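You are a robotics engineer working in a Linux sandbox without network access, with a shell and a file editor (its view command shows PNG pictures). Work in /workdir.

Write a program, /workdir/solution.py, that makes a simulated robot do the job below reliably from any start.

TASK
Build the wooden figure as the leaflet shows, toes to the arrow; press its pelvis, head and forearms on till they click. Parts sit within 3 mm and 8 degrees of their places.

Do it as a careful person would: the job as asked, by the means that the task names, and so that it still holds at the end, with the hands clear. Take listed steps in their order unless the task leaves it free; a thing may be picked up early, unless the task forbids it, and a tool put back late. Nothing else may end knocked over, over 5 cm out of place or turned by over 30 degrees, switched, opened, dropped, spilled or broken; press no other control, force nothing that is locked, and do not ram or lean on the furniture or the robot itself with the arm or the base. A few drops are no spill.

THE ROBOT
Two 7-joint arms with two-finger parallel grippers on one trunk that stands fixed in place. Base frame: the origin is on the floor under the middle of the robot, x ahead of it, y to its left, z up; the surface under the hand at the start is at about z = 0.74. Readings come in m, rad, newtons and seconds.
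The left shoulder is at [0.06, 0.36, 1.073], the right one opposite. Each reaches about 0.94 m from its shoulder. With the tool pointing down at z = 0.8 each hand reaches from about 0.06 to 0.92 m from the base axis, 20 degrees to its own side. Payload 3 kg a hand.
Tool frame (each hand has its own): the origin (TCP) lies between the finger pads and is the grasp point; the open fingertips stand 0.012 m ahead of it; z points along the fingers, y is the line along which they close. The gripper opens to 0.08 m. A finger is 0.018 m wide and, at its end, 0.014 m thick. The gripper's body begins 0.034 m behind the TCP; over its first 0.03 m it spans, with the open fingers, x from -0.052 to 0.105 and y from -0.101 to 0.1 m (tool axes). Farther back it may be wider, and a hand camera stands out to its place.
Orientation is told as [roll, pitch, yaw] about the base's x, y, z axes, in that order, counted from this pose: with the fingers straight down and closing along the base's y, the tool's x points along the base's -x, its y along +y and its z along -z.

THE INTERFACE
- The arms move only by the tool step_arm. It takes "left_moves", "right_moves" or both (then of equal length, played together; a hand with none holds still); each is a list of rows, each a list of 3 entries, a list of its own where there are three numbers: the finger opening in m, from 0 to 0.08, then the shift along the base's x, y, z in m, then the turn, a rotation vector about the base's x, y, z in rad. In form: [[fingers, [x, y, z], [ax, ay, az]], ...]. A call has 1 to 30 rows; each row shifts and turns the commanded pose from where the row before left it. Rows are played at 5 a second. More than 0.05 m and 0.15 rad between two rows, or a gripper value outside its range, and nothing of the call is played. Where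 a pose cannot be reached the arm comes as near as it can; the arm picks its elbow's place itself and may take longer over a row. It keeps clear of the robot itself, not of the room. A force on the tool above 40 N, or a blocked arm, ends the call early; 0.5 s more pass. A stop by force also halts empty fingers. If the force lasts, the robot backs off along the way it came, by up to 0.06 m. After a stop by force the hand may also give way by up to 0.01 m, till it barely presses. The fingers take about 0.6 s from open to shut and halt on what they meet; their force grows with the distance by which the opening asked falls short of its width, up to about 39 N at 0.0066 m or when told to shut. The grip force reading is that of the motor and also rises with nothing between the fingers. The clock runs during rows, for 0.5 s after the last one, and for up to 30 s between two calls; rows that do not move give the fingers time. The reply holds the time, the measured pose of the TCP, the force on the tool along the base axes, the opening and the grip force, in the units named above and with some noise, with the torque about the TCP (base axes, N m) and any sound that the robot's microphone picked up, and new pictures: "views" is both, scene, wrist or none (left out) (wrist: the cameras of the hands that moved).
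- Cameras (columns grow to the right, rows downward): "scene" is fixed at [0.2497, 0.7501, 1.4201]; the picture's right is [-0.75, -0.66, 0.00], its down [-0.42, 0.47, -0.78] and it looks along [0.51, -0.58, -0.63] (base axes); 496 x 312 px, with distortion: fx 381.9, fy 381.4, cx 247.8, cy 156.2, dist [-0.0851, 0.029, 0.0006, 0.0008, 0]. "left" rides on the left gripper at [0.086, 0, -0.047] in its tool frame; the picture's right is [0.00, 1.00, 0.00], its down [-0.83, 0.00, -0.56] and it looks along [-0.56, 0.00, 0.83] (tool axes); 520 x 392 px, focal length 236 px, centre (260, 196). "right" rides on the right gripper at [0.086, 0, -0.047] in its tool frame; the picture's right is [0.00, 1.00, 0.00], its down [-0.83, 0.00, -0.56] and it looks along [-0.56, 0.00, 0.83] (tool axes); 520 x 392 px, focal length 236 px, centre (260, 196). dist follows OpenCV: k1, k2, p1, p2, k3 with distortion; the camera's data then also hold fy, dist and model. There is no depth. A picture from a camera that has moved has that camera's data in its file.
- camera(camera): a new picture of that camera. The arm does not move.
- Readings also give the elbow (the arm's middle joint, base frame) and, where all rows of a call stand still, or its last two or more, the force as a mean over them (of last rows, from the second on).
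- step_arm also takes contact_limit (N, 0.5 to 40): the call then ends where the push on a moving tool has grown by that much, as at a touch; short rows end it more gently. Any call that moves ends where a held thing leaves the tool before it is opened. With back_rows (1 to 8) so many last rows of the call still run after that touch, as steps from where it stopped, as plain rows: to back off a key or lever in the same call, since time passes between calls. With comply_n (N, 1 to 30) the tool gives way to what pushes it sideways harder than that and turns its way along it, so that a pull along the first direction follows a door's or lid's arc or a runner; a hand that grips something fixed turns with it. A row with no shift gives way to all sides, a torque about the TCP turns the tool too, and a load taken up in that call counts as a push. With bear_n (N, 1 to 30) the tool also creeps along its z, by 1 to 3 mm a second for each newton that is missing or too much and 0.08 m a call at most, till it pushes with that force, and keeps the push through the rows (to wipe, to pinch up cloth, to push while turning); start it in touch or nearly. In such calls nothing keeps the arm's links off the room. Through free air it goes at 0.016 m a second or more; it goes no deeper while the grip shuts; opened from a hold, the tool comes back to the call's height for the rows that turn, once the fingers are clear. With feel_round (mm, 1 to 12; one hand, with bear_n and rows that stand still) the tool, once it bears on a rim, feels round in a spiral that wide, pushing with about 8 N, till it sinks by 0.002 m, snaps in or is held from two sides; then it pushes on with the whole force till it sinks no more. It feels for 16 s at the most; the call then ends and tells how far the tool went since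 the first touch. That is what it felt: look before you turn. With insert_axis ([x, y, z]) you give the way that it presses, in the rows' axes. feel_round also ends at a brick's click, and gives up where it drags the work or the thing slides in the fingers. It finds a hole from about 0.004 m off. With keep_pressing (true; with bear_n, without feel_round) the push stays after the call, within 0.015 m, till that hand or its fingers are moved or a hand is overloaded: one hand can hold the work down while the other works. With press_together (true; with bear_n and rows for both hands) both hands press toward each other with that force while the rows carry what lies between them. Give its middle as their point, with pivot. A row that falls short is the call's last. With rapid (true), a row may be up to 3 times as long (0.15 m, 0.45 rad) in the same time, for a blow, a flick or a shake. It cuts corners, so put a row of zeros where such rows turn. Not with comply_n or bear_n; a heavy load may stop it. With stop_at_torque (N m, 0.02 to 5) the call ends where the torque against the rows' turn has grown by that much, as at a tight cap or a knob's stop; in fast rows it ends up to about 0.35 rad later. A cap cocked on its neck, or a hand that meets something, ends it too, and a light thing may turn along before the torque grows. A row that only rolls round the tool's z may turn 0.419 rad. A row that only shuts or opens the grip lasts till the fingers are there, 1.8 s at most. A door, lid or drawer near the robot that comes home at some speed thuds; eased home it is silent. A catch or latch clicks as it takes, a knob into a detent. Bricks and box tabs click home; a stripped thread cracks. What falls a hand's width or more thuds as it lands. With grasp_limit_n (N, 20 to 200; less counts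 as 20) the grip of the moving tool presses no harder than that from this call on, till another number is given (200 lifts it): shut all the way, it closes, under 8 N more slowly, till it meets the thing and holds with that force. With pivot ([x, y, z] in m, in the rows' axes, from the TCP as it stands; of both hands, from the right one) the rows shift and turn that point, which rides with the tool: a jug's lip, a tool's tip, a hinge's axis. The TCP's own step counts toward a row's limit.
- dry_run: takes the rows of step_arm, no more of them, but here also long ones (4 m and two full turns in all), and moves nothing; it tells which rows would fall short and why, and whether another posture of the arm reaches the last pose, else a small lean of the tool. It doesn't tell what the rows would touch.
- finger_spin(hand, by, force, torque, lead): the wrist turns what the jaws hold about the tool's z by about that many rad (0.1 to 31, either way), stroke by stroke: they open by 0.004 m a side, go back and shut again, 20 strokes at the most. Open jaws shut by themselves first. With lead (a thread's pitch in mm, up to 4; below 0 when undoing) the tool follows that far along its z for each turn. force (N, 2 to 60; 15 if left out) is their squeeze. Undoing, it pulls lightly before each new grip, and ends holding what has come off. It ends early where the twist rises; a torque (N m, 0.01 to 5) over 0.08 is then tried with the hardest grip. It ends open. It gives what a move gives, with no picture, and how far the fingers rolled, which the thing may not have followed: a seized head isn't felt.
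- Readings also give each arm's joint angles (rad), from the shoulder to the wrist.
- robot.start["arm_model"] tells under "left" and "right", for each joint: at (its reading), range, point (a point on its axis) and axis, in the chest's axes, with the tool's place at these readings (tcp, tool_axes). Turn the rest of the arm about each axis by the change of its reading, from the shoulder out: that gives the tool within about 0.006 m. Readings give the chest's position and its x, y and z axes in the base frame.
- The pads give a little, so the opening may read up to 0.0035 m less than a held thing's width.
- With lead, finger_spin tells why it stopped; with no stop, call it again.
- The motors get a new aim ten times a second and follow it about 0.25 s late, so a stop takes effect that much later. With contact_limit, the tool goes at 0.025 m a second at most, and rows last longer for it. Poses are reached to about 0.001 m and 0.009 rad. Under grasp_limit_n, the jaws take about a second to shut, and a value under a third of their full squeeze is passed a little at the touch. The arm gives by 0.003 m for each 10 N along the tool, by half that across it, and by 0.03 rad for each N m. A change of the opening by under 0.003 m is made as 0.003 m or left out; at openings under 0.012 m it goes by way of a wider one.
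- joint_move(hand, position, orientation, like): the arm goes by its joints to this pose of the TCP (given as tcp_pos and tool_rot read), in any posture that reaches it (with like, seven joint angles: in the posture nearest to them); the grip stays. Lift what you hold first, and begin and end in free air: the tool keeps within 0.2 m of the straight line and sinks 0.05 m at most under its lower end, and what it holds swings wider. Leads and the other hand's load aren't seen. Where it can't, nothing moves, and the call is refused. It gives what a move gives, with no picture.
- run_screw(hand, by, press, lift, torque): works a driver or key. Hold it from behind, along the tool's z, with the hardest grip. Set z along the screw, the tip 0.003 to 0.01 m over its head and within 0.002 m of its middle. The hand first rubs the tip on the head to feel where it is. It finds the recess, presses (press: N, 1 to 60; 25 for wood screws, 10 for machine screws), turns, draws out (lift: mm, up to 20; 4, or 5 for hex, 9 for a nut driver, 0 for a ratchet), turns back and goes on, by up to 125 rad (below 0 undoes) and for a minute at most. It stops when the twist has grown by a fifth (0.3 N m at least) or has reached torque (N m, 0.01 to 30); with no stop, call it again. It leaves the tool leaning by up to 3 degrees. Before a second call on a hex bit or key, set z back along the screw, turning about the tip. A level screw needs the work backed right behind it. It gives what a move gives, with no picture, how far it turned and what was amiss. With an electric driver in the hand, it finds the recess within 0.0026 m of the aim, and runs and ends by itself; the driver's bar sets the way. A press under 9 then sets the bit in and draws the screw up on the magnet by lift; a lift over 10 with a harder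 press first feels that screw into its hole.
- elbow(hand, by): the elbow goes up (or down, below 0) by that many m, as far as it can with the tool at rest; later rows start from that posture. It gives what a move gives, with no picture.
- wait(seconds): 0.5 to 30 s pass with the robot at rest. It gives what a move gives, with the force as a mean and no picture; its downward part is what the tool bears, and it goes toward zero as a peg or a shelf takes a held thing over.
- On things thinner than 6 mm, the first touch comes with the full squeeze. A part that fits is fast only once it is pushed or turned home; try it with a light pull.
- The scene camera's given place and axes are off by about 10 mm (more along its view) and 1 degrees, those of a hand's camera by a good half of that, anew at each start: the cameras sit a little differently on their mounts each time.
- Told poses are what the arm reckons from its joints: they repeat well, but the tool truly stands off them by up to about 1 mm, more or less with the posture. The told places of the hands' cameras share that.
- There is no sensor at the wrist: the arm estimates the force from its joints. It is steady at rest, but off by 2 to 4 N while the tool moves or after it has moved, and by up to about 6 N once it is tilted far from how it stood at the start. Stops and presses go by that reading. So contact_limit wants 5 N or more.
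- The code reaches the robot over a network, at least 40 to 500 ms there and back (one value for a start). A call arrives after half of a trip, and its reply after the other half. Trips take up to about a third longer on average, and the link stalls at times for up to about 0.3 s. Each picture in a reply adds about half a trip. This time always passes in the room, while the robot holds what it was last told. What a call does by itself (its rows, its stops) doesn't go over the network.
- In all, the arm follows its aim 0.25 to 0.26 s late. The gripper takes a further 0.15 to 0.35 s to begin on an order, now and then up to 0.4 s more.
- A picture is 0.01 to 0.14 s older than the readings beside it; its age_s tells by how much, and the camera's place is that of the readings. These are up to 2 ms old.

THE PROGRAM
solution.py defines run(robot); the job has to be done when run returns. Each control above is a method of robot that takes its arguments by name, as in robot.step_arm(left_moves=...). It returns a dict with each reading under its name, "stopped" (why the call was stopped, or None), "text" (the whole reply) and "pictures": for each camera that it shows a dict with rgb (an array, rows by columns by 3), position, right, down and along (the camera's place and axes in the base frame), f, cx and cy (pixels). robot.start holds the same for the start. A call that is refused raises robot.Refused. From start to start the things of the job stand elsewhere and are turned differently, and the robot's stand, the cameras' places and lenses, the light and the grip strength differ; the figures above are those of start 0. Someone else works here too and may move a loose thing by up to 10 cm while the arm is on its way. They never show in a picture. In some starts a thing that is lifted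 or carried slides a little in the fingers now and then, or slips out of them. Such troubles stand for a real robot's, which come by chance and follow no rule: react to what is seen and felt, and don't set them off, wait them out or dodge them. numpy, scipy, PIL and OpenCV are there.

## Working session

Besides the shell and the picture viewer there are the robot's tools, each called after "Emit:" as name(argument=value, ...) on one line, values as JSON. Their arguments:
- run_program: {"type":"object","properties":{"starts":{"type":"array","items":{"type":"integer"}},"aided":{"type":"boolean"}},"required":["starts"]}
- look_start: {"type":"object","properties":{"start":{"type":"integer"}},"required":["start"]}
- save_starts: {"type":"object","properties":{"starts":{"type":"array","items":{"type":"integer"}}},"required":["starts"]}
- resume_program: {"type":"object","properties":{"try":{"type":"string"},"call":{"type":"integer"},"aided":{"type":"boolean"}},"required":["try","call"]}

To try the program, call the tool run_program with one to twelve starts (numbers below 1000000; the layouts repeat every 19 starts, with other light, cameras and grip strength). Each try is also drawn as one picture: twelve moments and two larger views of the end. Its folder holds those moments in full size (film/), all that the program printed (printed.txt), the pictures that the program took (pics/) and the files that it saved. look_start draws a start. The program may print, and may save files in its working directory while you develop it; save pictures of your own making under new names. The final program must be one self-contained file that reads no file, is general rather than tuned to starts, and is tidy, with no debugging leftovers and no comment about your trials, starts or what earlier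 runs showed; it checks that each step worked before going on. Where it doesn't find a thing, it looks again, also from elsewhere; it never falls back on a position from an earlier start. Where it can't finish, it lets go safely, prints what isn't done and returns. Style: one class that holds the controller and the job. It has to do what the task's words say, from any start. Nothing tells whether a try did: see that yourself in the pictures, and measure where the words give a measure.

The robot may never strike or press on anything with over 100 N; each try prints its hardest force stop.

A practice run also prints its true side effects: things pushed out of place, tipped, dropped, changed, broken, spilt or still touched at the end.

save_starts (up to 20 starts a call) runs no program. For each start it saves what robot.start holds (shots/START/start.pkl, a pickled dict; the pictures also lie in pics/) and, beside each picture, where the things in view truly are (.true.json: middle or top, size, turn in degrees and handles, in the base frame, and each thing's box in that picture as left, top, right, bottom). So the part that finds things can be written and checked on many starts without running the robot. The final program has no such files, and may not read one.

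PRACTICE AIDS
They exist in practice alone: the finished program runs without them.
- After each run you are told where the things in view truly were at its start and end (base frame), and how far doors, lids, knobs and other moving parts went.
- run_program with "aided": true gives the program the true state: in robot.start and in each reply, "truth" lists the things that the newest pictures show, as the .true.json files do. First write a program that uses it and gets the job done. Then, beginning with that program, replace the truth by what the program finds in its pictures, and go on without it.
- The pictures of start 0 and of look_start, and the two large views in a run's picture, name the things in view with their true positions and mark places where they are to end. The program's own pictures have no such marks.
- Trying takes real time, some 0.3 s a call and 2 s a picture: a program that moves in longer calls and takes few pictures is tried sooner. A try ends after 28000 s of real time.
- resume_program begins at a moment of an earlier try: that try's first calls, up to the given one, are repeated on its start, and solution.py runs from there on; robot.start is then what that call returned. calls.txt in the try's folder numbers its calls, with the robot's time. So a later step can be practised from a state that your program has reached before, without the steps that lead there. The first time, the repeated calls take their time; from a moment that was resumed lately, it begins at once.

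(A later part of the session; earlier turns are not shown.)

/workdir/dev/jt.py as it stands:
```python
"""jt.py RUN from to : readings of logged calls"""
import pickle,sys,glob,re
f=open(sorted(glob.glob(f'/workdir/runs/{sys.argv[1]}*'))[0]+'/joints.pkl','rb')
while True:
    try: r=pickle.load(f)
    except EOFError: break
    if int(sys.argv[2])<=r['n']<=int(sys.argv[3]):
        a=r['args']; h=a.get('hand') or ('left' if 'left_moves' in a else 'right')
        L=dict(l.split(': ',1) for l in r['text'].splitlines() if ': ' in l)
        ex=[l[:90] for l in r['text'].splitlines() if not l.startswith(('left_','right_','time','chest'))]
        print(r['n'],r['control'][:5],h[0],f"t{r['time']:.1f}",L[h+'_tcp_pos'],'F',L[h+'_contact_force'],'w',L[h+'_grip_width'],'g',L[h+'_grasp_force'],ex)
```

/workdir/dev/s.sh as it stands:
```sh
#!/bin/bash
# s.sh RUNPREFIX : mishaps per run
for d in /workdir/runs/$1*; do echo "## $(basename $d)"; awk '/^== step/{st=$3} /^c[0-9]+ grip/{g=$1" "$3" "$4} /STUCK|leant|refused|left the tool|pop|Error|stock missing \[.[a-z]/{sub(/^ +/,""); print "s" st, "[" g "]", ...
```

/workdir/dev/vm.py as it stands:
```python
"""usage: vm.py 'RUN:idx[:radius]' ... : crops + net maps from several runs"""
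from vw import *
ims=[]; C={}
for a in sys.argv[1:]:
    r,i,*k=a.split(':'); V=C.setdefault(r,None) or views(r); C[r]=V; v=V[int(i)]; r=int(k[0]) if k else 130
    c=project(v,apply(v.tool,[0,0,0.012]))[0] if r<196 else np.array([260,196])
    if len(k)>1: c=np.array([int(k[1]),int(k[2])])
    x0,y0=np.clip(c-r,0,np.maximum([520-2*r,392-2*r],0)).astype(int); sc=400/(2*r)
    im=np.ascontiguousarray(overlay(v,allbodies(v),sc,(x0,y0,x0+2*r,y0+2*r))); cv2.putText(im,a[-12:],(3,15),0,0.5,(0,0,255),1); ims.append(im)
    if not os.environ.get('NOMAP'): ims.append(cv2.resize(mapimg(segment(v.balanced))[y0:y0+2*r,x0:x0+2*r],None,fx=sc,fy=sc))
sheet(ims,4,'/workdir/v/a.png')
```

Emit:
run_program(starts=[105,106,107,108,109,110,111,112], aided=true)

```text
start 105: the program ran to its end; ended at 1367 s after 492 calls; force stops 0; side effects: none; picture: runs/045_start105/film.png
truly, at the start (base frame, m): figure base middle [0.753, -0.004, 0.832], turned -93.0 degrees; figure foot middle [0.593, -0.063, 0.747], turned 28.0 degrees; figure shin middle [0.662, 0.122, 0.769], turned 47.0 degrees; knee ball middle [0.808, 0.138, 0.747], turned -176.0 degrees; figure thigh middle [0.671, 0.376, 0.777], turned -173.0 degrees; figure foot middle [0.767, 0.147, 0.747], turned -179.0 degrees; figure shin middle [0.556, 0.348, 0.769], turned 6.0 degrees; knee ball middle [0.795, 0.478, 0.747], turned 71.0 degrees; figure thigh middle [0.702, 0.173, 0.769], turned -120.0 degrees; waist ball middle [0.79, -0.321, 0.756], turned -114.0 degrees; figure chest middle [0.914, -0.126, 0.77], turned 35.0 degrees; figure neck middle [0.577, -0.207, 0.746], turned 40.0 degrees; upper arm middle [0.596, 0.151, 0.77], turned -134.0 degrees; upper arm middle [0.525, -0.128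, 0.77], turned 7.0 degrees; figure pelvis middle [0.651, -0.17, 0.754], turned -147.0 degrees; figure head middle [0.727, -0.232, 0.761], turned -159.0 degrees
truly, at the end (base frame, m): figure base middle [0.602, 0.002, 0.832], turned -91.0 degrees; figure foot middle [0.59, 0.016, 0.769], turned -93.0 degrees; figure shin middle [0.602, -0.012, 0.806], turned 46.0 degrees; knee ball middle [0.602, -0.012, 0.842], turned 126.0 degrees; figure thigh middle [0.603, 0.016, 0.878], turned 117.0 degrees; figure foot middle [0.59, -0.012, 0.769], turned -89.0 degrees; figure shin middle [0.603, 0.016, 0.806], turned 6.0 degrees; knee ball middle [0.603, 0.016, 0.842], turned 18.0 degrees; figure thigh middle [0.602, -0.012, 0.878], turned -149.0 degrees; waist ball middle [0.602, 0.002, 0.948], turned -91.0 degrees; figure chest middle [0.602, 0.002, 0.986], turned 89.0 degrees; figure neck middle [0.602, 0.002, 1.014], turned 106.0 degrees; upper arm middle [0.603, 0.061, 1.022], turned -156.0 degrees; upper arm middle [0.601, -0.058, 1.022], turned -27.0 degrees; figure pelvis middle [0.602, 0.002, 0.971], turned 90.0 degrees; figure head middle [0.602, 0.002, 1.041], turned 146.0 degrees
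The figure is built.
done 492 198 1367.1

start 106: the program ran to its end; ended at 1518 s after 618 calls; force stops 0; side effects: none; picture: runs/045_start106/film.png
truly, at the start (base frame, m): figure base middle [0.672, -0.025, 0.832], turned 104.0 degrees; figure foot middle [0.523, 0.238, 0.747], turned 148.0 degrees; figure shin middle [0.666, 0.444, 0.769], turned 161.0 degrees; knee ball middle [0.76, 0.119, 0.747], turned 38.0 degrees; figure thigh middle [0.606, 0.376, 0.769], turned -17.0 degrees; figure foot middle [0.8, 0.033, 0.747], turned 75.0 degrees; figure shin middle [0.589, 0.206, 0.769], turned -43.0 degrees; knee ball middle [0.554, 0.166, 0.747], turned 175.0 degrees; figure thigh middle [0.64, 0.171, 0.769], turned 154.0 degrees; waist ball middle [0.891, -0.34, 0.748], turned -111.0 degrees; figure chest middle [0.929, -0.125, 0.77], turned -163.0 degrees; figure neck middle [0.797, -0.424, 0.746], turned -125.0 degrees; upper arm middle [0.851, -0.039, 0.77], turned -153.0 degrees; upper arm middle [0.619, -0.16, 0.778], turned 6.0 degrees; figure pelvis middle [0.686, -0.479, 0.75], turned -74.0 degrees; figure head middle [0.541, -0.314, 0.753], turned 131.0 degrees
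truly, at the end (base frame, m): figure base middle [0.602, 0.0, 0.832], turned -89.0 degrees; figure foot middle [0.59, -0.014, 0.769], turned -88.0 degrees; figure shin middle [0.602, 0.014, 0.806], turned 44.0 degrees; knee ball middle [0.602, -0.014, 0.842], turned 27.0 degrees; figure thigh middle [0.602, 0.014, 0.878], turned -21.0 degrees; figure foot middle [0.589, 0.013, 0.769], turned -87.0 degrees; figure shin middle [0.602, -0.014, 0.806], turned -71.0 degrees; knee ball middle [0.602, 0.014, 0.842], turned 177.0 degrees; figure thigh middle [0.602, -0.014, 0.878], turned 100.0 degrees; waist ball middle [0.602, 0.0, 0.948], turned -95.0 degrees; figure chest middle [0.602, 0.0, 0.986], turned -90.0 degrees; figure neck middle [0.602, 0.0, 1.014], turned -126.0 degrees; upper arm middle [0.602, 0.059, 1.022], turned -174.0 degrees; upper arm middle [0.602, -0.06, 1.022], turned -104.0 degrees; figure pelvis middle [0.602, 0.0, 0.971], turned 92.0 degrees; figure head middle [0.602, 0.0, 1.041], turned -94.0 degrees
The figure is built.
done 618 241 1518.1

start 107: the program ran to its end; ended at 1882 s after 728 calls; force stops 0; side effects: fig neck on the floor; picture: runs/045_start107/film.png
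truly, at the start (base frame, m): figure base middle [0.719, 0.022, 0.832], turned 176.0 degrees; figure foot middle [0.643, 0.231, 0.747], turned 7.0 degrees; figure shin middle [0.845, 0.032, 0.769], turned -146.0 degrees; knee ball middle [0.723, 0.131, 0.747], turned 161.0 degrees; figure thigh middle [0.639, 0.166, 0.769], turned 137.0 degrees; figure foot middle [0.773, 0.436, 0.747], turned 20.0 degrees; figure shin middle [0.533, 0.235, 0.769], turned 154.0 degrees; knee ball middle [0.598, 0.301, 0.747], turned -24.0 degrees; figure thigh middle [0.61, 0.063, 0.769], turned 98.0 degrees; waist ball middle [0.665, -0.423, 0.748], turned -64.0 degrees; figure chest middle [0.861, -0.041, 0.77], turned 12.0 degrees; figure neck middle [0.568, -0.019, 0.746], turned 50.0 degrees; upper arm middle [0.747, -0.242, 0.778], turned 153.0 degrees; upper arm middle [0.864, -0.15, 0.77], turned 46.0 degrees; figure pelvis middle [0.784, -0.461, 0.75], turned 112.0 degrees; figure head middle [0.62, -0.12, 0.753], turned 157.0 degrees
truly, at the end (base frame, m): figure base middle [0.603, 0.0, 0.832], turned -90.0 degrees; figure foot middle [0.59, -0.014, 0.769], turned -88.0 degrees; figure shin middle [0.602, -0.013, 0.806], turned 176.0 degrees; knee ball middle [0.602, -0.013, 0.842], turned 153.0 degrees; figure thigh middle [0.603, 0.015, 0.878], turned 92.0 degrees; figure foot middle [0.59, 0.014, 0.769], turned -91.0 degrees; figure shin middle [0.603, 0.015, 0.806], turned 166.0 degrees; knee ball middle [0.603, 0.015, 0.842], turned -25.0 degrees; figure thigh middle [0.602, -0.013, 0.878], turned 94.0 degrees; waist ball middle [0.602, 0.0, 0.948], turned -45.0 degrees; figure chest middle [0.602, 0.0, 0.986], turned 90.0 degrees; upper arm middle [0.747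, -0.242, 0.778], turned 153.0 degrees; upper arm middle [0.864, -0.15, 0.77], turned 46.0 degrees; figure pelvis middle [0.603, 0.0, 0.971], turned 89.0 degrees; figure head middle [0.556, -0.122, 0.754], turned -9.0 degrees; figure forearm middle [0.64, -0.29, 0.783], turned -90.0 degrees
Not done: turn the left foot to the arrow (not begun).
Not done: turn the right foot to the arrow (not begun).
Not done: press the clicking parts home (not begun).
Not done: put the neck on (no neck c
done 728 309 1881.9

start 108: the program ran to its end; ended at 1650 s after 697 calls; force stops 0; side effects: none; picture: runs/045_start108/film.png
truly, at the start (base frame, m): figure base middle [0.775, -0.109, 0.832], turned 29.0 degrees; figure foot middle [0.58, -0.049, 0.747], turned -179.0 degrees; figure shin middle [0.422, 0.102, 0.769], turned 46.0 degrees; knee ball middle [0.537, 0.044, 0.747], turned 35.0 degrees; figure thigh middle [0.689, 0.348, 0.769], turned -19.0 degrees; figure foot middle [0.372, -0.009, 0.747], turned 168.0 degrees; figure shin middle [0.54, -0.045, 0.769], turned -155.0 degrees; knee ball middle [0.481, 0.137, 0.747], turned -102.0 degrees; figure thigh middle [0.376, 0.257, 0.769], turned 9.0 degrees; waist ball middle [0.65, 0.042, 0.748], turned 149.0 degrees; figure chest middle [0.38, -0.227, 0.77], turned 97.0 degrees; figure neck middle [0.674, -0.273, 0.746], turned -5.0 degrees; upper arm middle [0.558, -0.202, 0.77], turned -47.0 degrees; upper arm middle [0.704, -0.35, 0.77], turned 23.0 degrees; figure pelvis middle [0.549, -0.132, 0.75], turned -99.0 degrees; figure head middle [0.645, -0.52, 0.754], turned -100.0 degrees
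truly, at the end (base frame, m): figure base middle [0.625, 0.0, 0.832], turned -92.0 degrees; figure foot middle [0.613, 0.015, 0.769], turned -95.0 degrees; figure shin middle [0.625, 0.014, 0.806], turned 86.0 degrees; knee ball middle [0.624, -0.014, 0.842], turned -18.0 degrees; figure thigh middle [0.625, 0.014, 0.878], turned -36.0 degrees; figure foot middle [0.612, -0.014, 0.769], turned -92.0 degrees; figure shin middle [0.624, -0.015, 0.806], turned -155.0 degrees; knee ball middle [0.625, 0.014, 0.842], turned -36.0 degrees; figure thigh middle [0.624, -0.014, 0.878], turned -73.0 degrees; waist ball middle [0.624, 0.0, 0.948], turned -177.0 degrees; figure chest middle [0.625, 0.0, 0.986], turned 89.0 degrees; figure neck middle [0.624, 0.0, 1.014], turned 8.0 degrees; upper arm middle [0.626, 0.059, 1.022], turned -7.0 degrees; upper arm middle [0.623, -0.06, 1.022], turned 34.0 degrees; figure pelvis middle [0.625, 0.0, 0.971], turned 88.0 degrees; figure head middle [0.625, 0.0, 1.041], turned 139.0 degrees
The figure is built.
done 697 270 1649.7

start 109: the program ran to its end; ended at 1553 s after 670 calls; force stops 0; side effects: none; picture: runs/045_start109/film.png
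truly, at the start (base frame, m): figure base middle [0.67, -0.167, 0.832], turned 163.0 degrees; figure foot middle [0.533, -0.012, 0.747], turned 154.0 degrees; figure shin middle [0.463, 0.094, 0.769], turned 115.0 degrees; knee ball middle [0.685, 0.165, 0.755], turned -38.0 degrees; figure thigh middle [0.439, 0.255, 0.769], turned -19.0 degrees; figure foot middle [0.607, 0.306, 0.747], turned -168.0 degrees; figure shin middle [0.484, -0.09, 0.769], turned 150.0 degrees; knee ball middle [0.547, 0.231, 0.747], turned -43.0 degrees; figure thigh middle [0.603, 0.36, 0.769], turned -104.0 degrees; waist ball middle [0.706, -0.301, 0.756], turned 179.0 degrees; figure chest middle [0.637, -0.485, 0.778], turned 85.0 degrees; figure neck middle [0.803, -0.144, 0.746], turned -58.0 degrees; upper arm middle [0.44, -0.287, 0.77], turned -31.0 degrees; upper arm middle [0.434, -0.081, 0.77], turned -71.0 degrees; figure pelvis middle [0.459, -0.42, 0.752], turned -62.0 degrees; figure head middle [0.794, -0.342, 0.753], turned -165.0 degrees
truly, at the end (base frame, m): figure base middle [0.605, -0.03, 0.832], turned -90.0 degrees; figure foot middle [0.593, -0.016, 0.769], turned -89.0 degrees; figure shin middle [0.605, -0.044, 0.806], turned 42.0 degrees; knee ball middle [0.605, -0.044, 0.842], turned -91.0 degrees; figure thigh middle [0.605, -0.044, 0.878], turned -17.0 degrees; figure foot middle [0.593, -0.044, 0.769], turned -91.0 degrees; figure shin middle [0.606, -0.016, 0.806], turned -146.0 degrees; knee ball middle [0.606, -0.016, 0.842], turned -35.0 degrees; figure thigh middle [0.606, -0.016, 0.878], turned -109.0 degrees; waist ball middle [0.605, -0.03, 0.948], turned -133.0 degrees; figure chest middle [0.605, -0.03, 0.986], turned 89.0 degrees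; figure neck middle [0.606, -0.03, 1.014], turned -76.0 degrees; upper arm middle [0.607, 0.03, 1.022], turned 140.0 degrees; upper arm middle [0.604, -0.089, 1.022], turned 174.0 degrees; figure pelvis middle [0.605, -0.03, 0.971], turned 89.0 degrees; figure head middle [0.605, -0.03, 1.041], turned 123.0 degrees
The figure is built.
done 670 272 1553.0

start 110: the program ran to its end; ended at 1167 s after 485 calls; force stops 0; side effects: none; picture: runs/045_start110/film.png
truly, at the start (base frame, m): figure base middle [0.665, -0.076, 0.832], turned 170.0 degrees; figure foot middle [0.552, 0.278, 0.747], turned 169.0 degrees; figure shin middle [0.742, 0.403, 0.769], turned 76.0 degrees; knee ball middle [0.774, 0.056, 0.747], turned 105.0 degrees; figure thigh middle [0.715, 0.046, 0.769], turned -114.0 degrees; figure foot middle [0.607, 0.059, 0.747], turned -111.0 degrees; figure shin middle [0.663, -0.203, 0.769], turned 122.0 degrees; knee ball middle [0.575, 0.119, 0.747], turned 35.0 degrees; figure thigh middle [0.645, 0.333, 0.769], turned -5.0 degrees; waist ball middle [0.848, -0.354, 0.756], turned -107.0 degrees; figure chest middle [0.828, -0.136, 0.77], turned -24.0 degrees; figure neck middle [0.595, -0.286, 0.746], turned 152.0 degrees; upper arm middle [0.609, -0.418, 0.77], turned 136.0 degrees; upper arm middle [0.842, -0.059, 0.77], turned -177.0 degrees; figure pelvis middle [0.816, -0.546, 0.754], turned -14.0 degrees; figure head middle [0.875, -0.484, 0.754], turned -74.0 degrees
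truly, at the end (base frame, m): figure base middle [0.604, 0.0, 0.832], turned -91.0 degrees; figure foot middle [0.592, 0.014, 0.769], turned -92.0 degrees; figure shin middle [0.604, 0.014, 0.806], turned 173.0 degrees; knee ball middle [0.604, -0.014, 0.842], turned 21.0 degrees; figure thigh middle [0.604, -0.014, 0.878], turned -163.0 degrees; figure foot middle [0.591, -0.014, 0.769], turned -91.0 degrees; figure shin middle [0.604, -0.014, 0.806], turned 144.0 degrees; knee ball middle [0.604, 0.014, 0.842], turned -46.0 degrees; figure thigh middle [0.604, 0.014, 0.878], turned -37.0 degrees; waist ball middle [0.604, 0.0, 0.948], turned -50.0 degrees; figure chest middle [0.604, 0.0, 0.986], turned -91.0 degrees; figure neck middle [0.604, 0.0, 1.014], turned -140.0 degrees; upper arm middle [0.603, -0.059, 1.022], turned -26.0 degrees; figure pelvis middle [0.604, 0.0, 0.971], turned 89.0 degrees; figure head middle [0.604, 0.0, 1.041], turned -157.0 degrees; figure forearm middle [0.602, -0.104, 1.056], turned -94.0 degrees
The figure is built.
done 485 192 1167.1

start 111: the program ran to its end; ended at 1460 s after 555 calls; force stops 0; side effects: none; picture: runs/045_start111/film.png
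truly, at the start (base frame, m): figure base middle [0.671, -0.058, 0.832], turned -56.0 degrees; figure foot middle [0.8, 0.096, 0.747], turned 100.0 degrees; figure shin middle [0.591, 0.163, 0.769], turned 76.0 degrees; knee ball middle [0.635, 0.232, 0.747], turned -145.0 degrees; figure thigh middle [0.648, 0.116, 0.769], turned 44.0 degrees; figure foot middle [0.718, 0.374, 0.747], turned 143.0 degrees; figure shin middle [0.845, 0.26, 0.777], turned 28.0 degrees; knee ball middle [0.784, 0.424, 0.747], turned -74.0 degrees; figure thigh middle [0.764, 0.258, 0.777], turned 51.0 degrees; waist ball middle [0.809, -0.086, 0.748], turned 21.0 degrees; figure chest middle [0.899, -0.295, 0.778], turned -49.0 degrees; figure neck middle [0.757, -0.349, 0.754], turned 133.0 degrees; upper arm middle [0.65, -0.215, 0.77], turned -142.0 degrees; upper arm middle [0.862, -0.09, 0.77], turned 92.0 degrees; figure pelvis middle [0.791, -0.4, 0.763], turned -142.0 degrees; figure head middle [0.589, -0.228, 0.753], turned 133.0 degrees
truly, at the end (base frame, m): figure base middle [0.624, 0.002, 0.832], turned -89.0 degrees; figure foot middle [0.612, -0.013, 0.769], turned -87.0 degrees; figure shin middle [0.624, -0.012, 0.806], turned 33.0 degrees; knee ball middle [0.624, 0.016, 0.842], turned -149.0 degrees; figure thigh middle [0.624, -0.012, 0.878], turned 39.0 degrees; figure foot middle [0.611, 0.016, 0.769], turned -94.0 degrees; figure shin middle [0.624, 0.016, 0.806], turned -24.0 degrees; knee ball middle [0.624, -0.012, 0.842], turned -91.0 degrees; figure thigh middle [0.624, 0.015, 0.878], turned 30.0 degrees; waist ball middle [0.623, 0.002, 0.948], turned 28.0 degrees; figure chest middle [0.624, 0.002, 0.986], turned 92.0 degrees; figure neck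 middle [0.623, 0.002, 1.014], turned 128.0 degrees; upper arm middle [0.626, -0.058, 1.022], turned 144.0 degrees; upper arm middle [0.622, 0.061, 1.022], turned 39.0 degrees; figure pelvis middle [0.624, 0.002, 0.971], turned 90.0 degrees; figure head middle [0.624, 0.002, 1.041], turned -88.0 degrees
The figure is built.
done 555 219 1459.8

start 112: the program ran to its end; ended at 1297 s after 511 calls; force stops 0; side effects: none; picture: runs/045_start112/film.png
truly, at the start (base frame, m): figure base middle [0.563, -0.082, 0.832], turned -117.0 degrees; figure foot middle [0.785, -0.003, 0.747], turned 180.0 degrees; figure shin middle [0.492, 0.08, 0.769], turned 90.0 degrees; knee ball middle [0.758, 0.285, 0.747], turned -110.0 degrees; figure thigh middle [0.72, 0.331, 0.769], turned -169.0 degrees; figure foot middle [0.772, 0.096, 0.747], turned -174.0 degrees; figure shin middle [0.539, 0.328, 0.769], turned 119.0 degrees; knee ball middle [0.477, 0.151, 0.747], turned -142.0 degrees; figure thigh middle [0.537, 0.164, 0.777], turned 176.0 degrees; waist ball middle [0.721, -0.095, 0.748], turned -151.0 degrees; figure chest middle [0.682, -0.492, 0.77], turned -170.0 degrees; figure neck middle [0.755, -0.326, 0.754], turned -106.0 degrees; upper arm middle [0.698, -0.021, 0.77], turned 21.0 degrees; upper arm middle [0.94, -0.361, 0.77], turned 34.0 degrees; figure pelvis middle [0.531, -0.252, 0.753], turned 66.0 degrees; figure head middle [0.836, -0.159, 0.753], turned 147.0 degrees
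truly, at the end (base frame, m): figure base middle [0.603, 0.001, 0.832], turned -89.0 degrees; figure foot middle [0.591, -0.013, 0.769], turned -89.0 degrees; figure shin middle [0.603, -0.013, 0.806], turned 106.0 degrees; knee ball middle [0.603, 0.015, 0.842], turned -103.0 degrees; figure thigh middle [0.603, 0.015, 0.878], turned 155.0 degrees; figure foot middle [0.59, 0.015, 0.769], turned -92.0 degrees; figure shin middle [0.603, 0.015, 0.806], turned 102.0 degrees; knee ball middle [0.603, -0.013, 0.842], turned -159.0 degrees; figure thigh middle [0.603, -0.013, 0.878], turned 143.0 degrees; waist ball middle [0.603, 0.001, 0.948], turned -68.0 degrees; figure chest middle [0.603, 0.001, 0.986], turned -88.0 degrees; figure neck middle [0.602, 0.001, 1.014], turned -100.0 degrees; upper arm middle [0.601, 0.06, 1.022], turned -28.0 degrees; upper arm middle [0.605, -0.058, 1.022], turned -26.0 degrees; figure pelvis middle [0.603, 0.001, 0.971], turned 89.0 degrees; figure head middle [0.603, 0.001, 1.041], turned 139.0 degrees
The figure is built.
done 511 200 1297.0
```

```bash
cd /workdir/dev; ./s.sh 045 150 12; cd ../runs/045_start107; grep -n "neck" out.txt | cut -c1-190 | head -16
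```

```text
## 045_start105
1 s19 [c353 head right] the head lies otherwise than it seemed @ grip
## 045_start106
1 s17 [c334 chest right] the fingers didn't close on the chest @ grip
1 s17 [c343 chest right] the fingers didn't close on the chest @ grip
1 s17 [c351 chest right] the fingers didn't close on the chest @ grip
1 s25 [c476 forearm right] the forearm doesn't sit on its pin @ mount
## 045_start107
1 s17 [c351 chest right] the fingers didn't close on the chest @ grip
1 s17 [c360 chest right] the chest doesn't sit on its pin @ mount
1 s17 [c360 chest right] v174 stock missing ['neck'] lying ['chest', 'head']
1 s18 [c432 chest right] no neck can be taken @ fetch
1 s18 [c432 chest right] v200 stock missing ['neck'] lying ['head']
1 s18 [c432 chest right] no neck can be taken @ fetch
1 s18 [c432 chest right] v218 stock missing ['neck'] lying ['head']
1 s18 [c432 chest right] no neck can be taken @ fetch
1 s18 [c432 chest right] a pose is out of reach @ travel
1 s18 [c432 chest right] v236 stock missing ['neck'] lying ['head']
1 s18 [c432 chest right] no neck can be taken @ fetch
1 s18 [c432 chest right] v254 stock missing ['neck'] lying ['head']
## 045_start108
1 s8 [c204 knee left] the knee is not where it was @ lose
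1 s17 [c372 chest left] c381 joint_move lim=None stopped : the held thing left the tool; the commanded pose is now the ['heard: thud'] l F[ 3.5 10.5 13.
1 s17 [c372 chest left] the arm was stopped on its way @ follow
1 s17 [c416 chest right] c425 joint_move lim=None stopped : the held thing left the tool; the commanded pose is now the ['heard: thud'] r F[-0.7 2.5 -0.
1 s17 [c416 chest right] the arm was stopped on its way @ follow
1 s17 [c461 chest left] the fingers didn't close on the chest @ grip
1 s17 [c470 chest right] the fingers didn't close on the chest @ grip
1 s17 [c500 chest right] the chest doesn't sit in the fingers as it should @ check_grip
## 045_start109
1 s1 [c34 foot left] c42 step_arm lim=None row 6 : the held thing left the tool; the commanded pose is now the me [] l F[-0.6 0.1 -0.5] p[525.9 -23.6 79
1 s1 [c34 foot left] the hand was stopped on its way @ look
1 s8 [c259 knee left] c268 joint_move lim=None stopped : the held thing left the tool; the commanded pose is now the ['heard: thud'] l F[-2.9 -1.1 0.9] 
1 s8 [c259 knee left] the arm was stopped on its way @ follow
1 s8 [c303 knee left] the knee doesn't sit on its pin @ mount
1 s8 [c303 knee left] v146 stock missing ['neck'] lying ['pelvis', 'head']
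1 s8 [c360 knee right] what looked like the knee is the neck @ recognise
1 s18 [c494 neck right] the neck doesn't sit in the fingers as it should @ check_grip
1 s25 [c626 forearm right] the forearm lies otherwise than it seemed @ grip
## 045_start110
## 045_start111
1 s9 [c191 knee right] what looked like the knee is the neck @ recognise
1 s25 [c428 forearm right] the forearm doesn't sit on its pin @ mount
## 045_start112
1 s8 [c178 knee left] the knee is not where it was @ lose
5:c34 grip neck right at[567.2 -19.4 740.2] tilt0 w17+16 cost2.2
6:   v17 see neck d[ 0.2 -0.1  0. ] sh1.00/121 err[-0.5 -0.5  0.3] tilt0/0 yaw163/50
8:   put neck at[ 534.9 -225.1  739.6] z1.00 sh0.97/59
179:v174 stock missing ['neck'] lying ['chest', 'head']
190:== step 18 put the neck on c452 t1251.5 real1175
192:   v183 sits neck False d[-0.4 -0.2 -1.7] sh0.09/34 w0.48 
193:!! STUCK no neck can be taken @ fetch
194:v200 stock missing ['neck'] lying ['head']
196:   v201 sits neck False d[-0.  -0.2 -0.1] sh0.05/39 w0.31 
197:!! STUCK no neck can be taken @ fetch
198:v218 stock missing ['neck'] lying ['head']
200:   v219 sits neck False d[-1.   0.6 -3.5] sh0.09/33 w0.60 
201:!! STUCK no neck can be taken @ fetch
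203:v236 stock missing ['neck'] lying ['head']
205:   v237 sits neck False d[-0.3 -0.2 -0.9] sh0.26/35 w0.44 
206:!! STUCK no neck can be taken @ fetch
```

```bash
cd /workdir/runs/045_start107; awk '/^== step 17/,/^== step 18/' out.txt | cut -c1-180 | head -48; cd ../../dev; python3 jt.py 045_start107 358 359 | cut -c1-120
```

```text
== step 17 put the chest on c351 t980.5 real973
c351 grip chest right at[861.3 -41.2 740.6] tilt49 w31+16 cost5.9
   v139 see chest d[-0.2 -0.2 -1.3] sh0.99/324 err[ 0.1 -0.4 -0.8] tilt0/0 yaw12/12
!! STUCK the fingers didn't close on the chest @ grip
   c360 step_arm lim=20 None [] r F[ 1.4 -1.3  2.2] p[795.8 -54.9 823.8]
c360 grip chest right at[861.1 -41.5 739.3] tilt38 w5+16 cost4.6
   v141 see chest d[5.3 1.5 1.4] sh0.80/213 err[0.4 0.1 0.5] tilt0/0 yaw12/12
   v142 grip chest d[0.1 0.2 1.8] a[ 0.  0. -0.] sh0.99/64 err[ 2.  -0.1 -0.3] tilt0/1 yaw12/12
   v143 grip chest d[1.6 1.1 1.1] a[ 1.3 -1.6 -1.1] sh0.51/93 err[0.2 2.4 1. ] tilt3/7 yaw91/96
   v144 grip chest d[ 0.1 -0.1  0.1] a[ 0.  -0.  -0.1] sh0.45/101 err[0.6 2.1 1.1] tilt3/8 yaw91/97
   v144 carrier pelvis d[ 0.2  0.9 -0.5] a[-0.4 -0.  -3. ] sh0.92/154 err[ 0.3  0.  -0.1] tilt0/0 yaw88/89
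   v145 grip chest d[ 0.1 -0.   0.2] a[ 0.  -0.1 -0.1] sh0.51/94 err[0.9 2.5 1.2] tilt0/8 yaw87/94
   v145 carrier pelvis d[-0.2  0.3 -0.4] a[-0.   0.2  0.4] sh0.88/94 err[ 0.2  0.4 -0.5] tilt0/0 yaw88/89
   v145 c375 over seat [ 0.2  0.2 80.3] pin78 F[ 1.  -1.   1.3]
   v146 grip chest d[-1.9  0.6 -2.4] a[ 0.3  0.9 -1.4] sh0.49/85 err[0.7 0.9 1.2] tilt1/5 yaw89/95
   v146 c377 over seat [ 0.5  1.3 75.5] pin78 F[-0.9 -1.2  0.1]
   v147 grip chest d[ 0.1 -0.1  0.1] a[ 0.  -0.  -0.1] sh0.51/96 err[0.5 0.5 0.5] tilt3/8 yaw91/97
   v148 grip chest d[-0.  -0.1 -0. ] a[ 0.  -0.  -0.1] sh0.61/81 err[0.4 0.8 0.9] tilt3/8 yaw92/98
   v149 grip chest d[ 0.  -0.   0.1] a[ 0.  -0.  -0.1] sh0.63/91 err[0.7 0.6 0.6] tilt0/5 yaw88/94
   v149 carrier pelvis d[ 0.1 -1.   0.4] a[ 0.1 -0.1  0.2] sh0.93/96 err[ 0.3 -0.7 -0.1] tilt0/0 yaw88/89
   v149 c382 over seat [-0.3 -0.6 81.3] pin78 F[-2.  -1.7  1.3]
   v150 grip chest d[-0.4  0.1 -0.5] a[ 0.   0.1 -0. ] sh0.68/82 err[ 0.7  0.3 -0.2] tilt1/4 yaw89/94
   v150 c384 over seat [ 0.6  1.2 73.6] pin78 F[-0.1 -2.9  3.2]
   v151 grip chest d[ 0.  -0.1  0. ] a[ 0.  -0.1 -0.1] sh0.63/87 err[0.4 0.3 1.5] tilt3/7 yaw92/97
   v153 carrier pelvis d[ 0.  -0.1  0.1] a[-0.1 -0.1 -0.2] sh0.91/96 err[ 0.2 -0.7  0. ] tilt0/0 yaw88/89
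   v153 c389 over seat [ 0.2 -0.4 81. ] pin78 F[ 1.  -1.8  0.6]
   v154 grip chest d[-0.2  0.1 -0.3] a[ 0.1  0.1 -0.1] sh0.60/71 err[ 0.4 -0.9 -1.8] tilt0/4 yaw92/97
   v154 c391 over seat [-1.3  0.9 72.9] pin78 F[ 0.  -1.7  2.3]
   v154 c391 over seat [-1.3  0.9 72.9] pin78 F[ 0.  -1.7  2.3]
   c394 step_arm lim=None None ['heard: thud'] r F[ 1.3 -2.2 -2. ] p[ 608.2  -89.9 1065.2]
   v155 sits chest False d[ 0.2 -0.1  0.9] sh0.27/73 w0.10 err[ 45.2 230.3 230.3] tilt0/87 yaw88/-141
   c395 joint_move lim=None None ['heard: thud, thud'] r F[ 1.4 -2.3 -0.9] p[ 533.3   -0.8 1074.3]
   v157 carrier pelvis d[-0.1  1.2  0.8] a[0.  0.1 0.3] sh0.62/106 err[-0.7  0.4  0.9] tilt0/0 yaw88/89
   v157 sits chest False d[-0.1  0.3  0.4] sh0.00/229 w0.02 err[ 46.2 234.4 232.1] tilt0/83 yaw88/-141
!! STUCK the chest doesn't sit on its pin @ mount
v174 stock missing ['neck'] lying ['chest', 'head']
c432 grip chest right at[ 574.4 -257.1  752.6] tilt18 w49+16 cost2.3
   v175 see chest d[ 0.6 -0.6 -0.1] sh0.93/426 err[ 0.1 -0.8  0.8] tilt82/83 yaw-141/-141
   v176 grip chest d[0.3 1.8 0.2] a[ 0.1 -0.2  0. ] sh0.94/297 err[ 0.7 -0.9  0.6] tilt82/83 yaw-141/-141
   v178 carrier pelvis d[-0.9 -0.1 -0.4] a[ 0.  -0.4  1.1] sh0.56/66 err[-1.1  0.1  0.1] tilt0/0 yaw90/89
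   v179 carrier pelvis d[ 0.7 -0.2 -0.6] a[-0.1 -0.2 -0.5] sh0.48/23 err[-0.7  0.  -0.4] tilt1/0 yaw90/89
   v179 c447 over seat [ 0.2 -0.  80.6] pin78 F[ 2.4 -2.3  2.2]
   v180 grip chest d[ 0.3 -0.  -0.4] a[-0.2  2.2 -0.1] sh0.99/290 err[ 0.3 -0.2 -0.6] tilt2/3 yaw89/89
   v180 c449 over seat [-0.4 -0.9 71.6] pin78 F[ 2.1 -2.3  2.2]
   v180 c449 over seat [-0.4 -0.9 71.6] pin78 F[ 2.1 -2.3  2.2]
   v181 sits chest True d[ 0.3 -0.2  0.2] sh0.97/167 w0.97 err[ 0.1  0.  -0.2] tilt1/0 yaw90/90
== step 18 put the neck on c452 t1251.5 real1175
358 step_ r t1001.8 [0.8424, -0.0451, 0.7937] F [-0.7, -3.6, 6.7] w 0.0235 g 39.8 ["right joints allow a turn about the 
359 step_ r t1004.1 [0.8424, -0.045, 0.7932] F [2.5, -3.2, 3.1] w 0.0473 g 0.1 ["right joints allow a turn about the too
```

```bash
cd /workdir/runs/045_start106; awk '/^== step 17/,/^== step 18/' out.txt | cut -c1-150 | head -16; cd ../../dev;  python3 jt.py 045_start106 340 360 | grep "g [1-9][0-9]" | cut -c1-100; cd ../runs/045_start108; awk '/^== step 17/,/^== step 18/' out.txt | cut -c1-200 | head -40;  cd ../../dev;  python3 jt.py 045_start108 461 480 | grep "g [1-9][0-9]" | cut -c1-100
```

```text
== step 17 put the chest on c334 t824.7 real896
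c334 grip chest right at[ 929.9 -125.9  740.8] tilt27 w19+16 cost4.3
   v129 see chest d[-0.2  0.2  0. ] sh0.85/263 err[ 0.7 -0.7  0.7] tilt0/0 yaw17/-163
!! STUCK the fingers didn't close on the chest @ grip
   c343 step_arm lim=20 None [] r F[ 0.3 -1.2 -2.6] p[ 875.1 -142.6  835.5]
c343 grip chest right at[ 929.8 -125.7  740.8] tilt38 w19+16 cost4.5
   v131 see chest d[-0.2 -0.1 -0.5] sh0.99/383 err[-0.5 -0.9  0.2] tilt0/0 yaw18/-162
!! STUCK the fingers didn't close on the chest @ grip
   c351 step_arm lim=20 None [] r F[-0.7  0.1 -3.6] p[ 865.1 -147.   829.9]
c351 grip chest right at[ 929.5 -125.9  740.4] tilt27 w19+16 cost4.5
   v133 see chest d[ 0.2 -0.2  0.3] sh0.99/422 err[-0.3 -1.1  0.5] tilt0/0 yaw18/-162
!! STUCK the fingers didn't close on the chest @ grip
   c359 step_arm lim=20 None [] r F[ 0.5  0.1 -1. ] p[ 873.6 -144.4  837. ]
c359 grip chest right at[ 929.7 -126.1  740.6] tilt38 w5+16 cost5.1
   v135 see chest d[ 1.5 -0.3  0.2] sh0.76/230 err[ 0.1 -0.4  0.8] tilt0/0 yaw19/-161
   v136 grip chest d[ 0.1 -0.2  1.2] a[-0. -0. -0.] sh1.00/69 err[ 0.7 -0.5 -0.2] tilt0/0 yaw19/-161
341 step_ r t844.4 [0.8995, -0.135, 0.783] F [-2.2, -1.1, 1.2] w 0.0232 g 24.9 ["right joints allow 
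349 step_ r t869.1 [0.9, -0.1354, 0.782] F [-0.1, -0.6, -1.1] w 0.0236 g 25.4 ["right joints allow a
357 step_ r t890.6 [0.901, -0.1363, 0.7819] F [0.5, -1.3, 0.7] w 0.0232 g 25.2 ["right joints allow 
== step 17 put the chest on c372 t885.3 real910
c372 grip chest left at[ 380.4 -225.5  740.9] tilt0 w32+16 cost1.1
   v147 see chest d[-0.3 -0.7 -1.7] sh0.96/354 err[ 0.2  0.9 -0.9] tilt0/0 yaw-83/97
   v148 grip chest d[-0.3  0.3  0.1] a[-0.1 -0.2  0. ] sh0.54/174 err[-0.1  0.5 -1. ] tilt0/0 yaw-83/97
   c381 joint_move lim=None stopped : the held thing left the tool; the commanded pose is now the  ['heard: thud'] l F[ 3.5 10.5 13.3] p[ 560.3  -53.6 1107.1]
!! STUCK the arm was stopped on its way @ follow
v165 stock missing [] lying ['chest', 'head']
c416 grip chest right at[ 491.3 -132.9  751.8] tilt19 w49+16 cost2.5
   v166 see chest d[ 0.5 -0.4  0.6] sh0.92/425 err[0.5 1.4 1.6] tilt82/83 yaw-101/79
   v167 grip chest d[0.5 2.8 0.5] a[ 1.  -0.5 -0.8] sh0.89/304 err[0.7 0.8 0.9] tilt83/83 yaw-100/79
   c425 joint_move lim=None stopped : the held thing left the tool; the commanded pose is now the  ['heard: thud'] r F[-0.7  2.5 -0.6] p[515.3 -47.4 963.7]
!! STUCK the arm was stopped on its way @ follow
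v184 stock missing [] lying ['chest', 'head']
c461 grip chest left at[505.5  26.9 751.1] tilt9 w50+16 cost5.9
   v185 see chest d[ 0.6 -0.7 -0.9] sh0.86/354 err[ 1.   0.7 -0.2] tilt82/83 yaw156/155
!! STUCK the fingers didn't close on the chest @ grip
   c470 step_arm lim=20 None [] l F[ 0.9 -0.1 -0.9] p[515.6  46.1 815.7]
c470 grip chest right at[506.2  26.1 750.4] tilt3 w50+16 cost6.5
   v187 see chest d[0.1 0.1 1.4] sh0.90/330 err[1.1 0.8 1.2] tilt82/83 yaw156/155
!! STUCK the fingers didn't close on the chest @ grip
   c480 step_arm lim=20 None [] r F[-1.2 -0.3 -1.3] p[516.3  46.3 814.7]
c480 grip chest left at[506.3  26.1 752.1] tilt15 w50+16 cost6.8
   v189 see chest d[-1.7 -1.  -1.4] sh0.86/368 err[-0.5 -0.2 -0.2] tilt81/83 yaw155/155
   v190 grip chest d[-0.3  0.5 -0.1] a[ 0.  -0.3 -0.2] sh0.98/163 err[-1.  -0.1 -0.5] tilt81/83 yaw156/155
   v191 grip chest d[ 0.1 -0.2  0.6] a[-0.2  0.   0.2] sh0.99/162 err[ 0.7 -0.7 -1.7] tilt90/91 yaw-90/-90
   put chest at[475.8   3.  754.4] z0.04 sh0.99/167
c500 grip chest right at[475.8   3.  754.4] tilt39 w49+16 cost2.7
   v195 see chest d[-0.3  0.5  1.3] sh0.98/273 err[-0.4  0.2  1.9] tilt86/83 yaw-91/-91
   v196 grip chest d[0. 0. 0.] a[0. 0. 0.] sh0.23/108 err[0.7 1.9 1.3] tilt86/83 yaw-91/-92
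   v197 grip chest d[0. 0. 0.] a[0. 0. 0.] sh0.38/107 err[0.1 2.1 1.5] tilt86/83 yaw-91/-92
!! STUCK the chest doesn't sit in the fingers as it should @ check_grip
   v198 grip chest d[0. 0. 0.] a[0. 0. 0.] sh0.37/66 err[ 1.7 -0.2  2.5] tilt90/87 yaw-180/179
   c515 step_arm lim=6 row 6 :  changed by as much as was asked; the commanded pose now lies  [] r F[-0.7 -0.9 -0.8] p[444.1 -13.  765.8]
   v199 grip chest d[0. 0. 0.] a[0. 0. 0.] sh0.37/60 err[ 1.5 -0.1  1.9] tilt90/87 yaw-180/179
   put chest at[446.1 -29.5 755.4] z0.02 sh0.99/129
c518 grip chest left at[446.1 -29.5 755.4] tilt15 w49+16 cost2.3
   v202 see chest d[ 0.5 -1.1 -1.2] sh0.91/470 err[ 0.4  0.3 -0.1] tilt82/83 yaw179/179
   v203 grip chest d[ 0.6 -1.8  0.6] a[-1.3  0.2  0.6] sh0.86/330 err[ 0.1 -0.4 -0.4] tilt82/83 yaw179/178
   v204 grip chest d[-0.7  0.1 -0.4] a[-0.4 -0.1 -0.1] sh0.94/326 err[-0.   0.1 -0.8] tilt17/18 yaw88/88
   v205 carrier pelvis d[-1.1 -0.7  1.9] a[0.3 0.2 0.1] sh0.63/60 err[-1.3  0.5 -0.1] tilt0/0 yaw88/88
468 step_ l t1090.2 [0.5173, 0.0483, 0.7548] F [0.4, 0.2, 1.2] w 0.0525 g 38.1 ["left joints allow a
478 step_ r t1122.6 [0.5165, 0.0486, 0.7556] F [-1.5, -0.6, -1.3] w 0.0525 g 37.7 ["right joints all
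```

```bash
cd /workdir/dev; export OPENBLAS_NUM_THREADS=1; grep -n "chest\|def shoulder" -A2 shapes.py | cut -c1-200 | head -40; grep -h -A4 "grip pelvis.* w6+" ../runs/0[2-4]*/out.txt | grep -c "put pelvis"; grep -h "grip pelvis.* w6+" ../runs/0[2-4]*/out.txt | wc -l; grep -H "grip chest" ../runs/0[2-4]*/out.txt | awk '{print $(NF-1)}' | sed 's/+.*//' | sort | uniq -c; NOMAP=1 python3 vm.py 045_start106:133:130 045_start107:143:196 045_start107:154:196 045_start108:196:196 && echo ok
```

```text
37:def shoulder(side):
38:    """The frame of a shoulder pin on the chest, in mm."""
39-    return frame([29 * side, 0, 41.3], [np.cos(ARM_SLOPE) * side, 0, np.sin(ARM_SLOPE)], [side, 0, -1])
40-
--
94:    "chest": shape((WOOD, lathe([(0, 17.9), (10, 21.7), (20, 23.8), (32, 25.8), (42, 25.8), (47, 24.9), (50.6, 23)], 0.62, 2.6, 28)),
95-                   *[(WOOD, ball(shoulder(side)[:3, 3], 9.5)) for side in (1, -1)],
96-                   *[(STEEL, apply(shoulder(side), pin(9, 27.5, 2.3))) for side in (1, -1)],
--
107:STOCK = ["base", "pelvis", "waist", "chest", "neck", "head"] + 2 * ["foot", "shin", "knee", "thigh", "upper arm", "forearm"]
108-
109-
0
7
     11 tilt0/0
     13 tilt0/1
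      1 tilt0/2
      2 tilt0/3
      1 tilt0/4
      1 tilt0/5
      1 tilt0/8
     18 tilt1/0
      9 tilt1/1
      2 tilt1/2
      2 tilt1/3
      1 tilt1/4
      1 tilt1/5
      1 tilt12/6
      1 tilt17/18
      1 tilt2/0
      8 tilt2/1
      2 tilt2/2
      1 tilt2/3
      5 tilt3/0
      1 tilt3/1
      1 tilt3/3
      2 tilt3/7
      3 tilt3/8
      1 tilt4/2
      1 tilt81/83
      2 tilt82/83
      1 tilt83/83
      2 tilt86/83
      2 tilt90/87
      1 tilt90/91
      4 w19
      1 w31
     41 w32
      4 w49
      7 w5
      3 w50
ok
```

View /workdir/v/a.png

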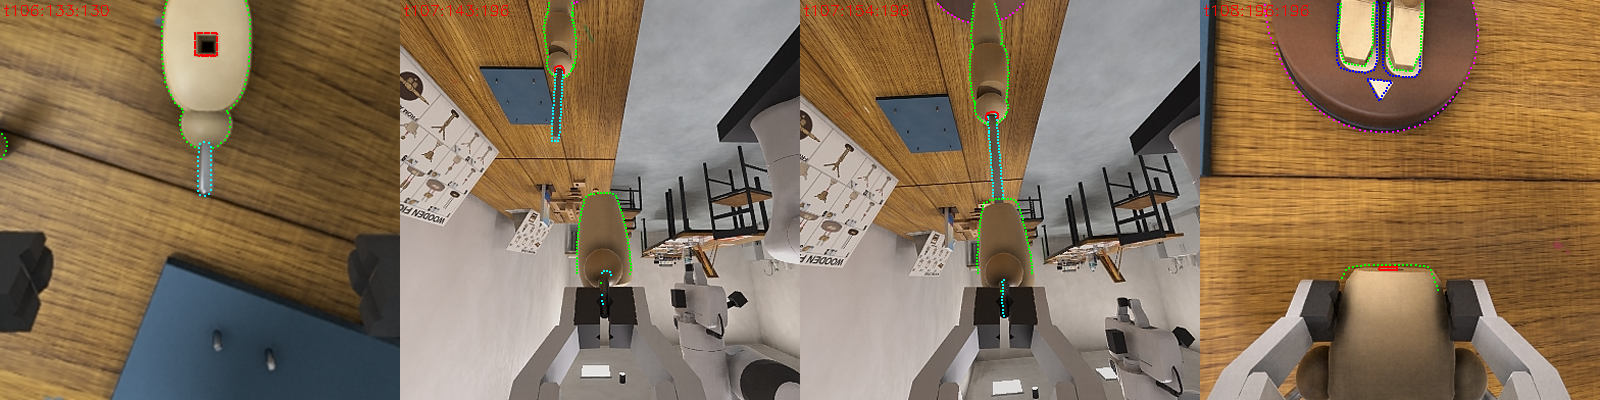

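```bash
cd /workdir/runs; for f in $(grep -l "grip chest.* w5+\|grip pelvis.* w6+" 0[2-4]*/out.txt); do echo $f $(awk '/^c[0-9]+ grip/{on=($0~/chest.* w5\+|pelvis.* w6\+/); if(on) printf "| %s %s ",$3,$(NF-2)} on&&/over seat/{printf "o"} on&&/put (chest|pelvis)/{printf " PUT"} on&&/sits/{printf " %s",$4} on&&/STUCK/{printf " STUCK(%s)",$NF}' $f); done
```

```text
023_start62/out.txt | chest tilt38 PUT
023_start69/out.txt | chest tilt38 ooo True
025_start66/out.txt | pelvis tilt15 STUCK(lose) PUT
025_start68/out.txt | chest tilt38 ooo True
025_start71/out.txt | pelvis tilt15 STUCK(lose) PUT
026_start72/out.txt | pelvis tilt0 ooo True
032_start81/out.txt | chest tilt38 PUT
032_start85/out.txt | pelvis tilt15 ooo True
044_start100/out.txt | chest tilt38 PUT
044_start104/out.txt | pelvis tilt15 ooo True
045_start106/out.txt | chest tilt38 ooo True
045_start107/out.txt | chest tilt38 ooooooo False False STUCK(mount)
045_start109/out.txt | pelvis tilt1 ooo True
045_start110/out.txt | pelvis tilt0 ooo True
```

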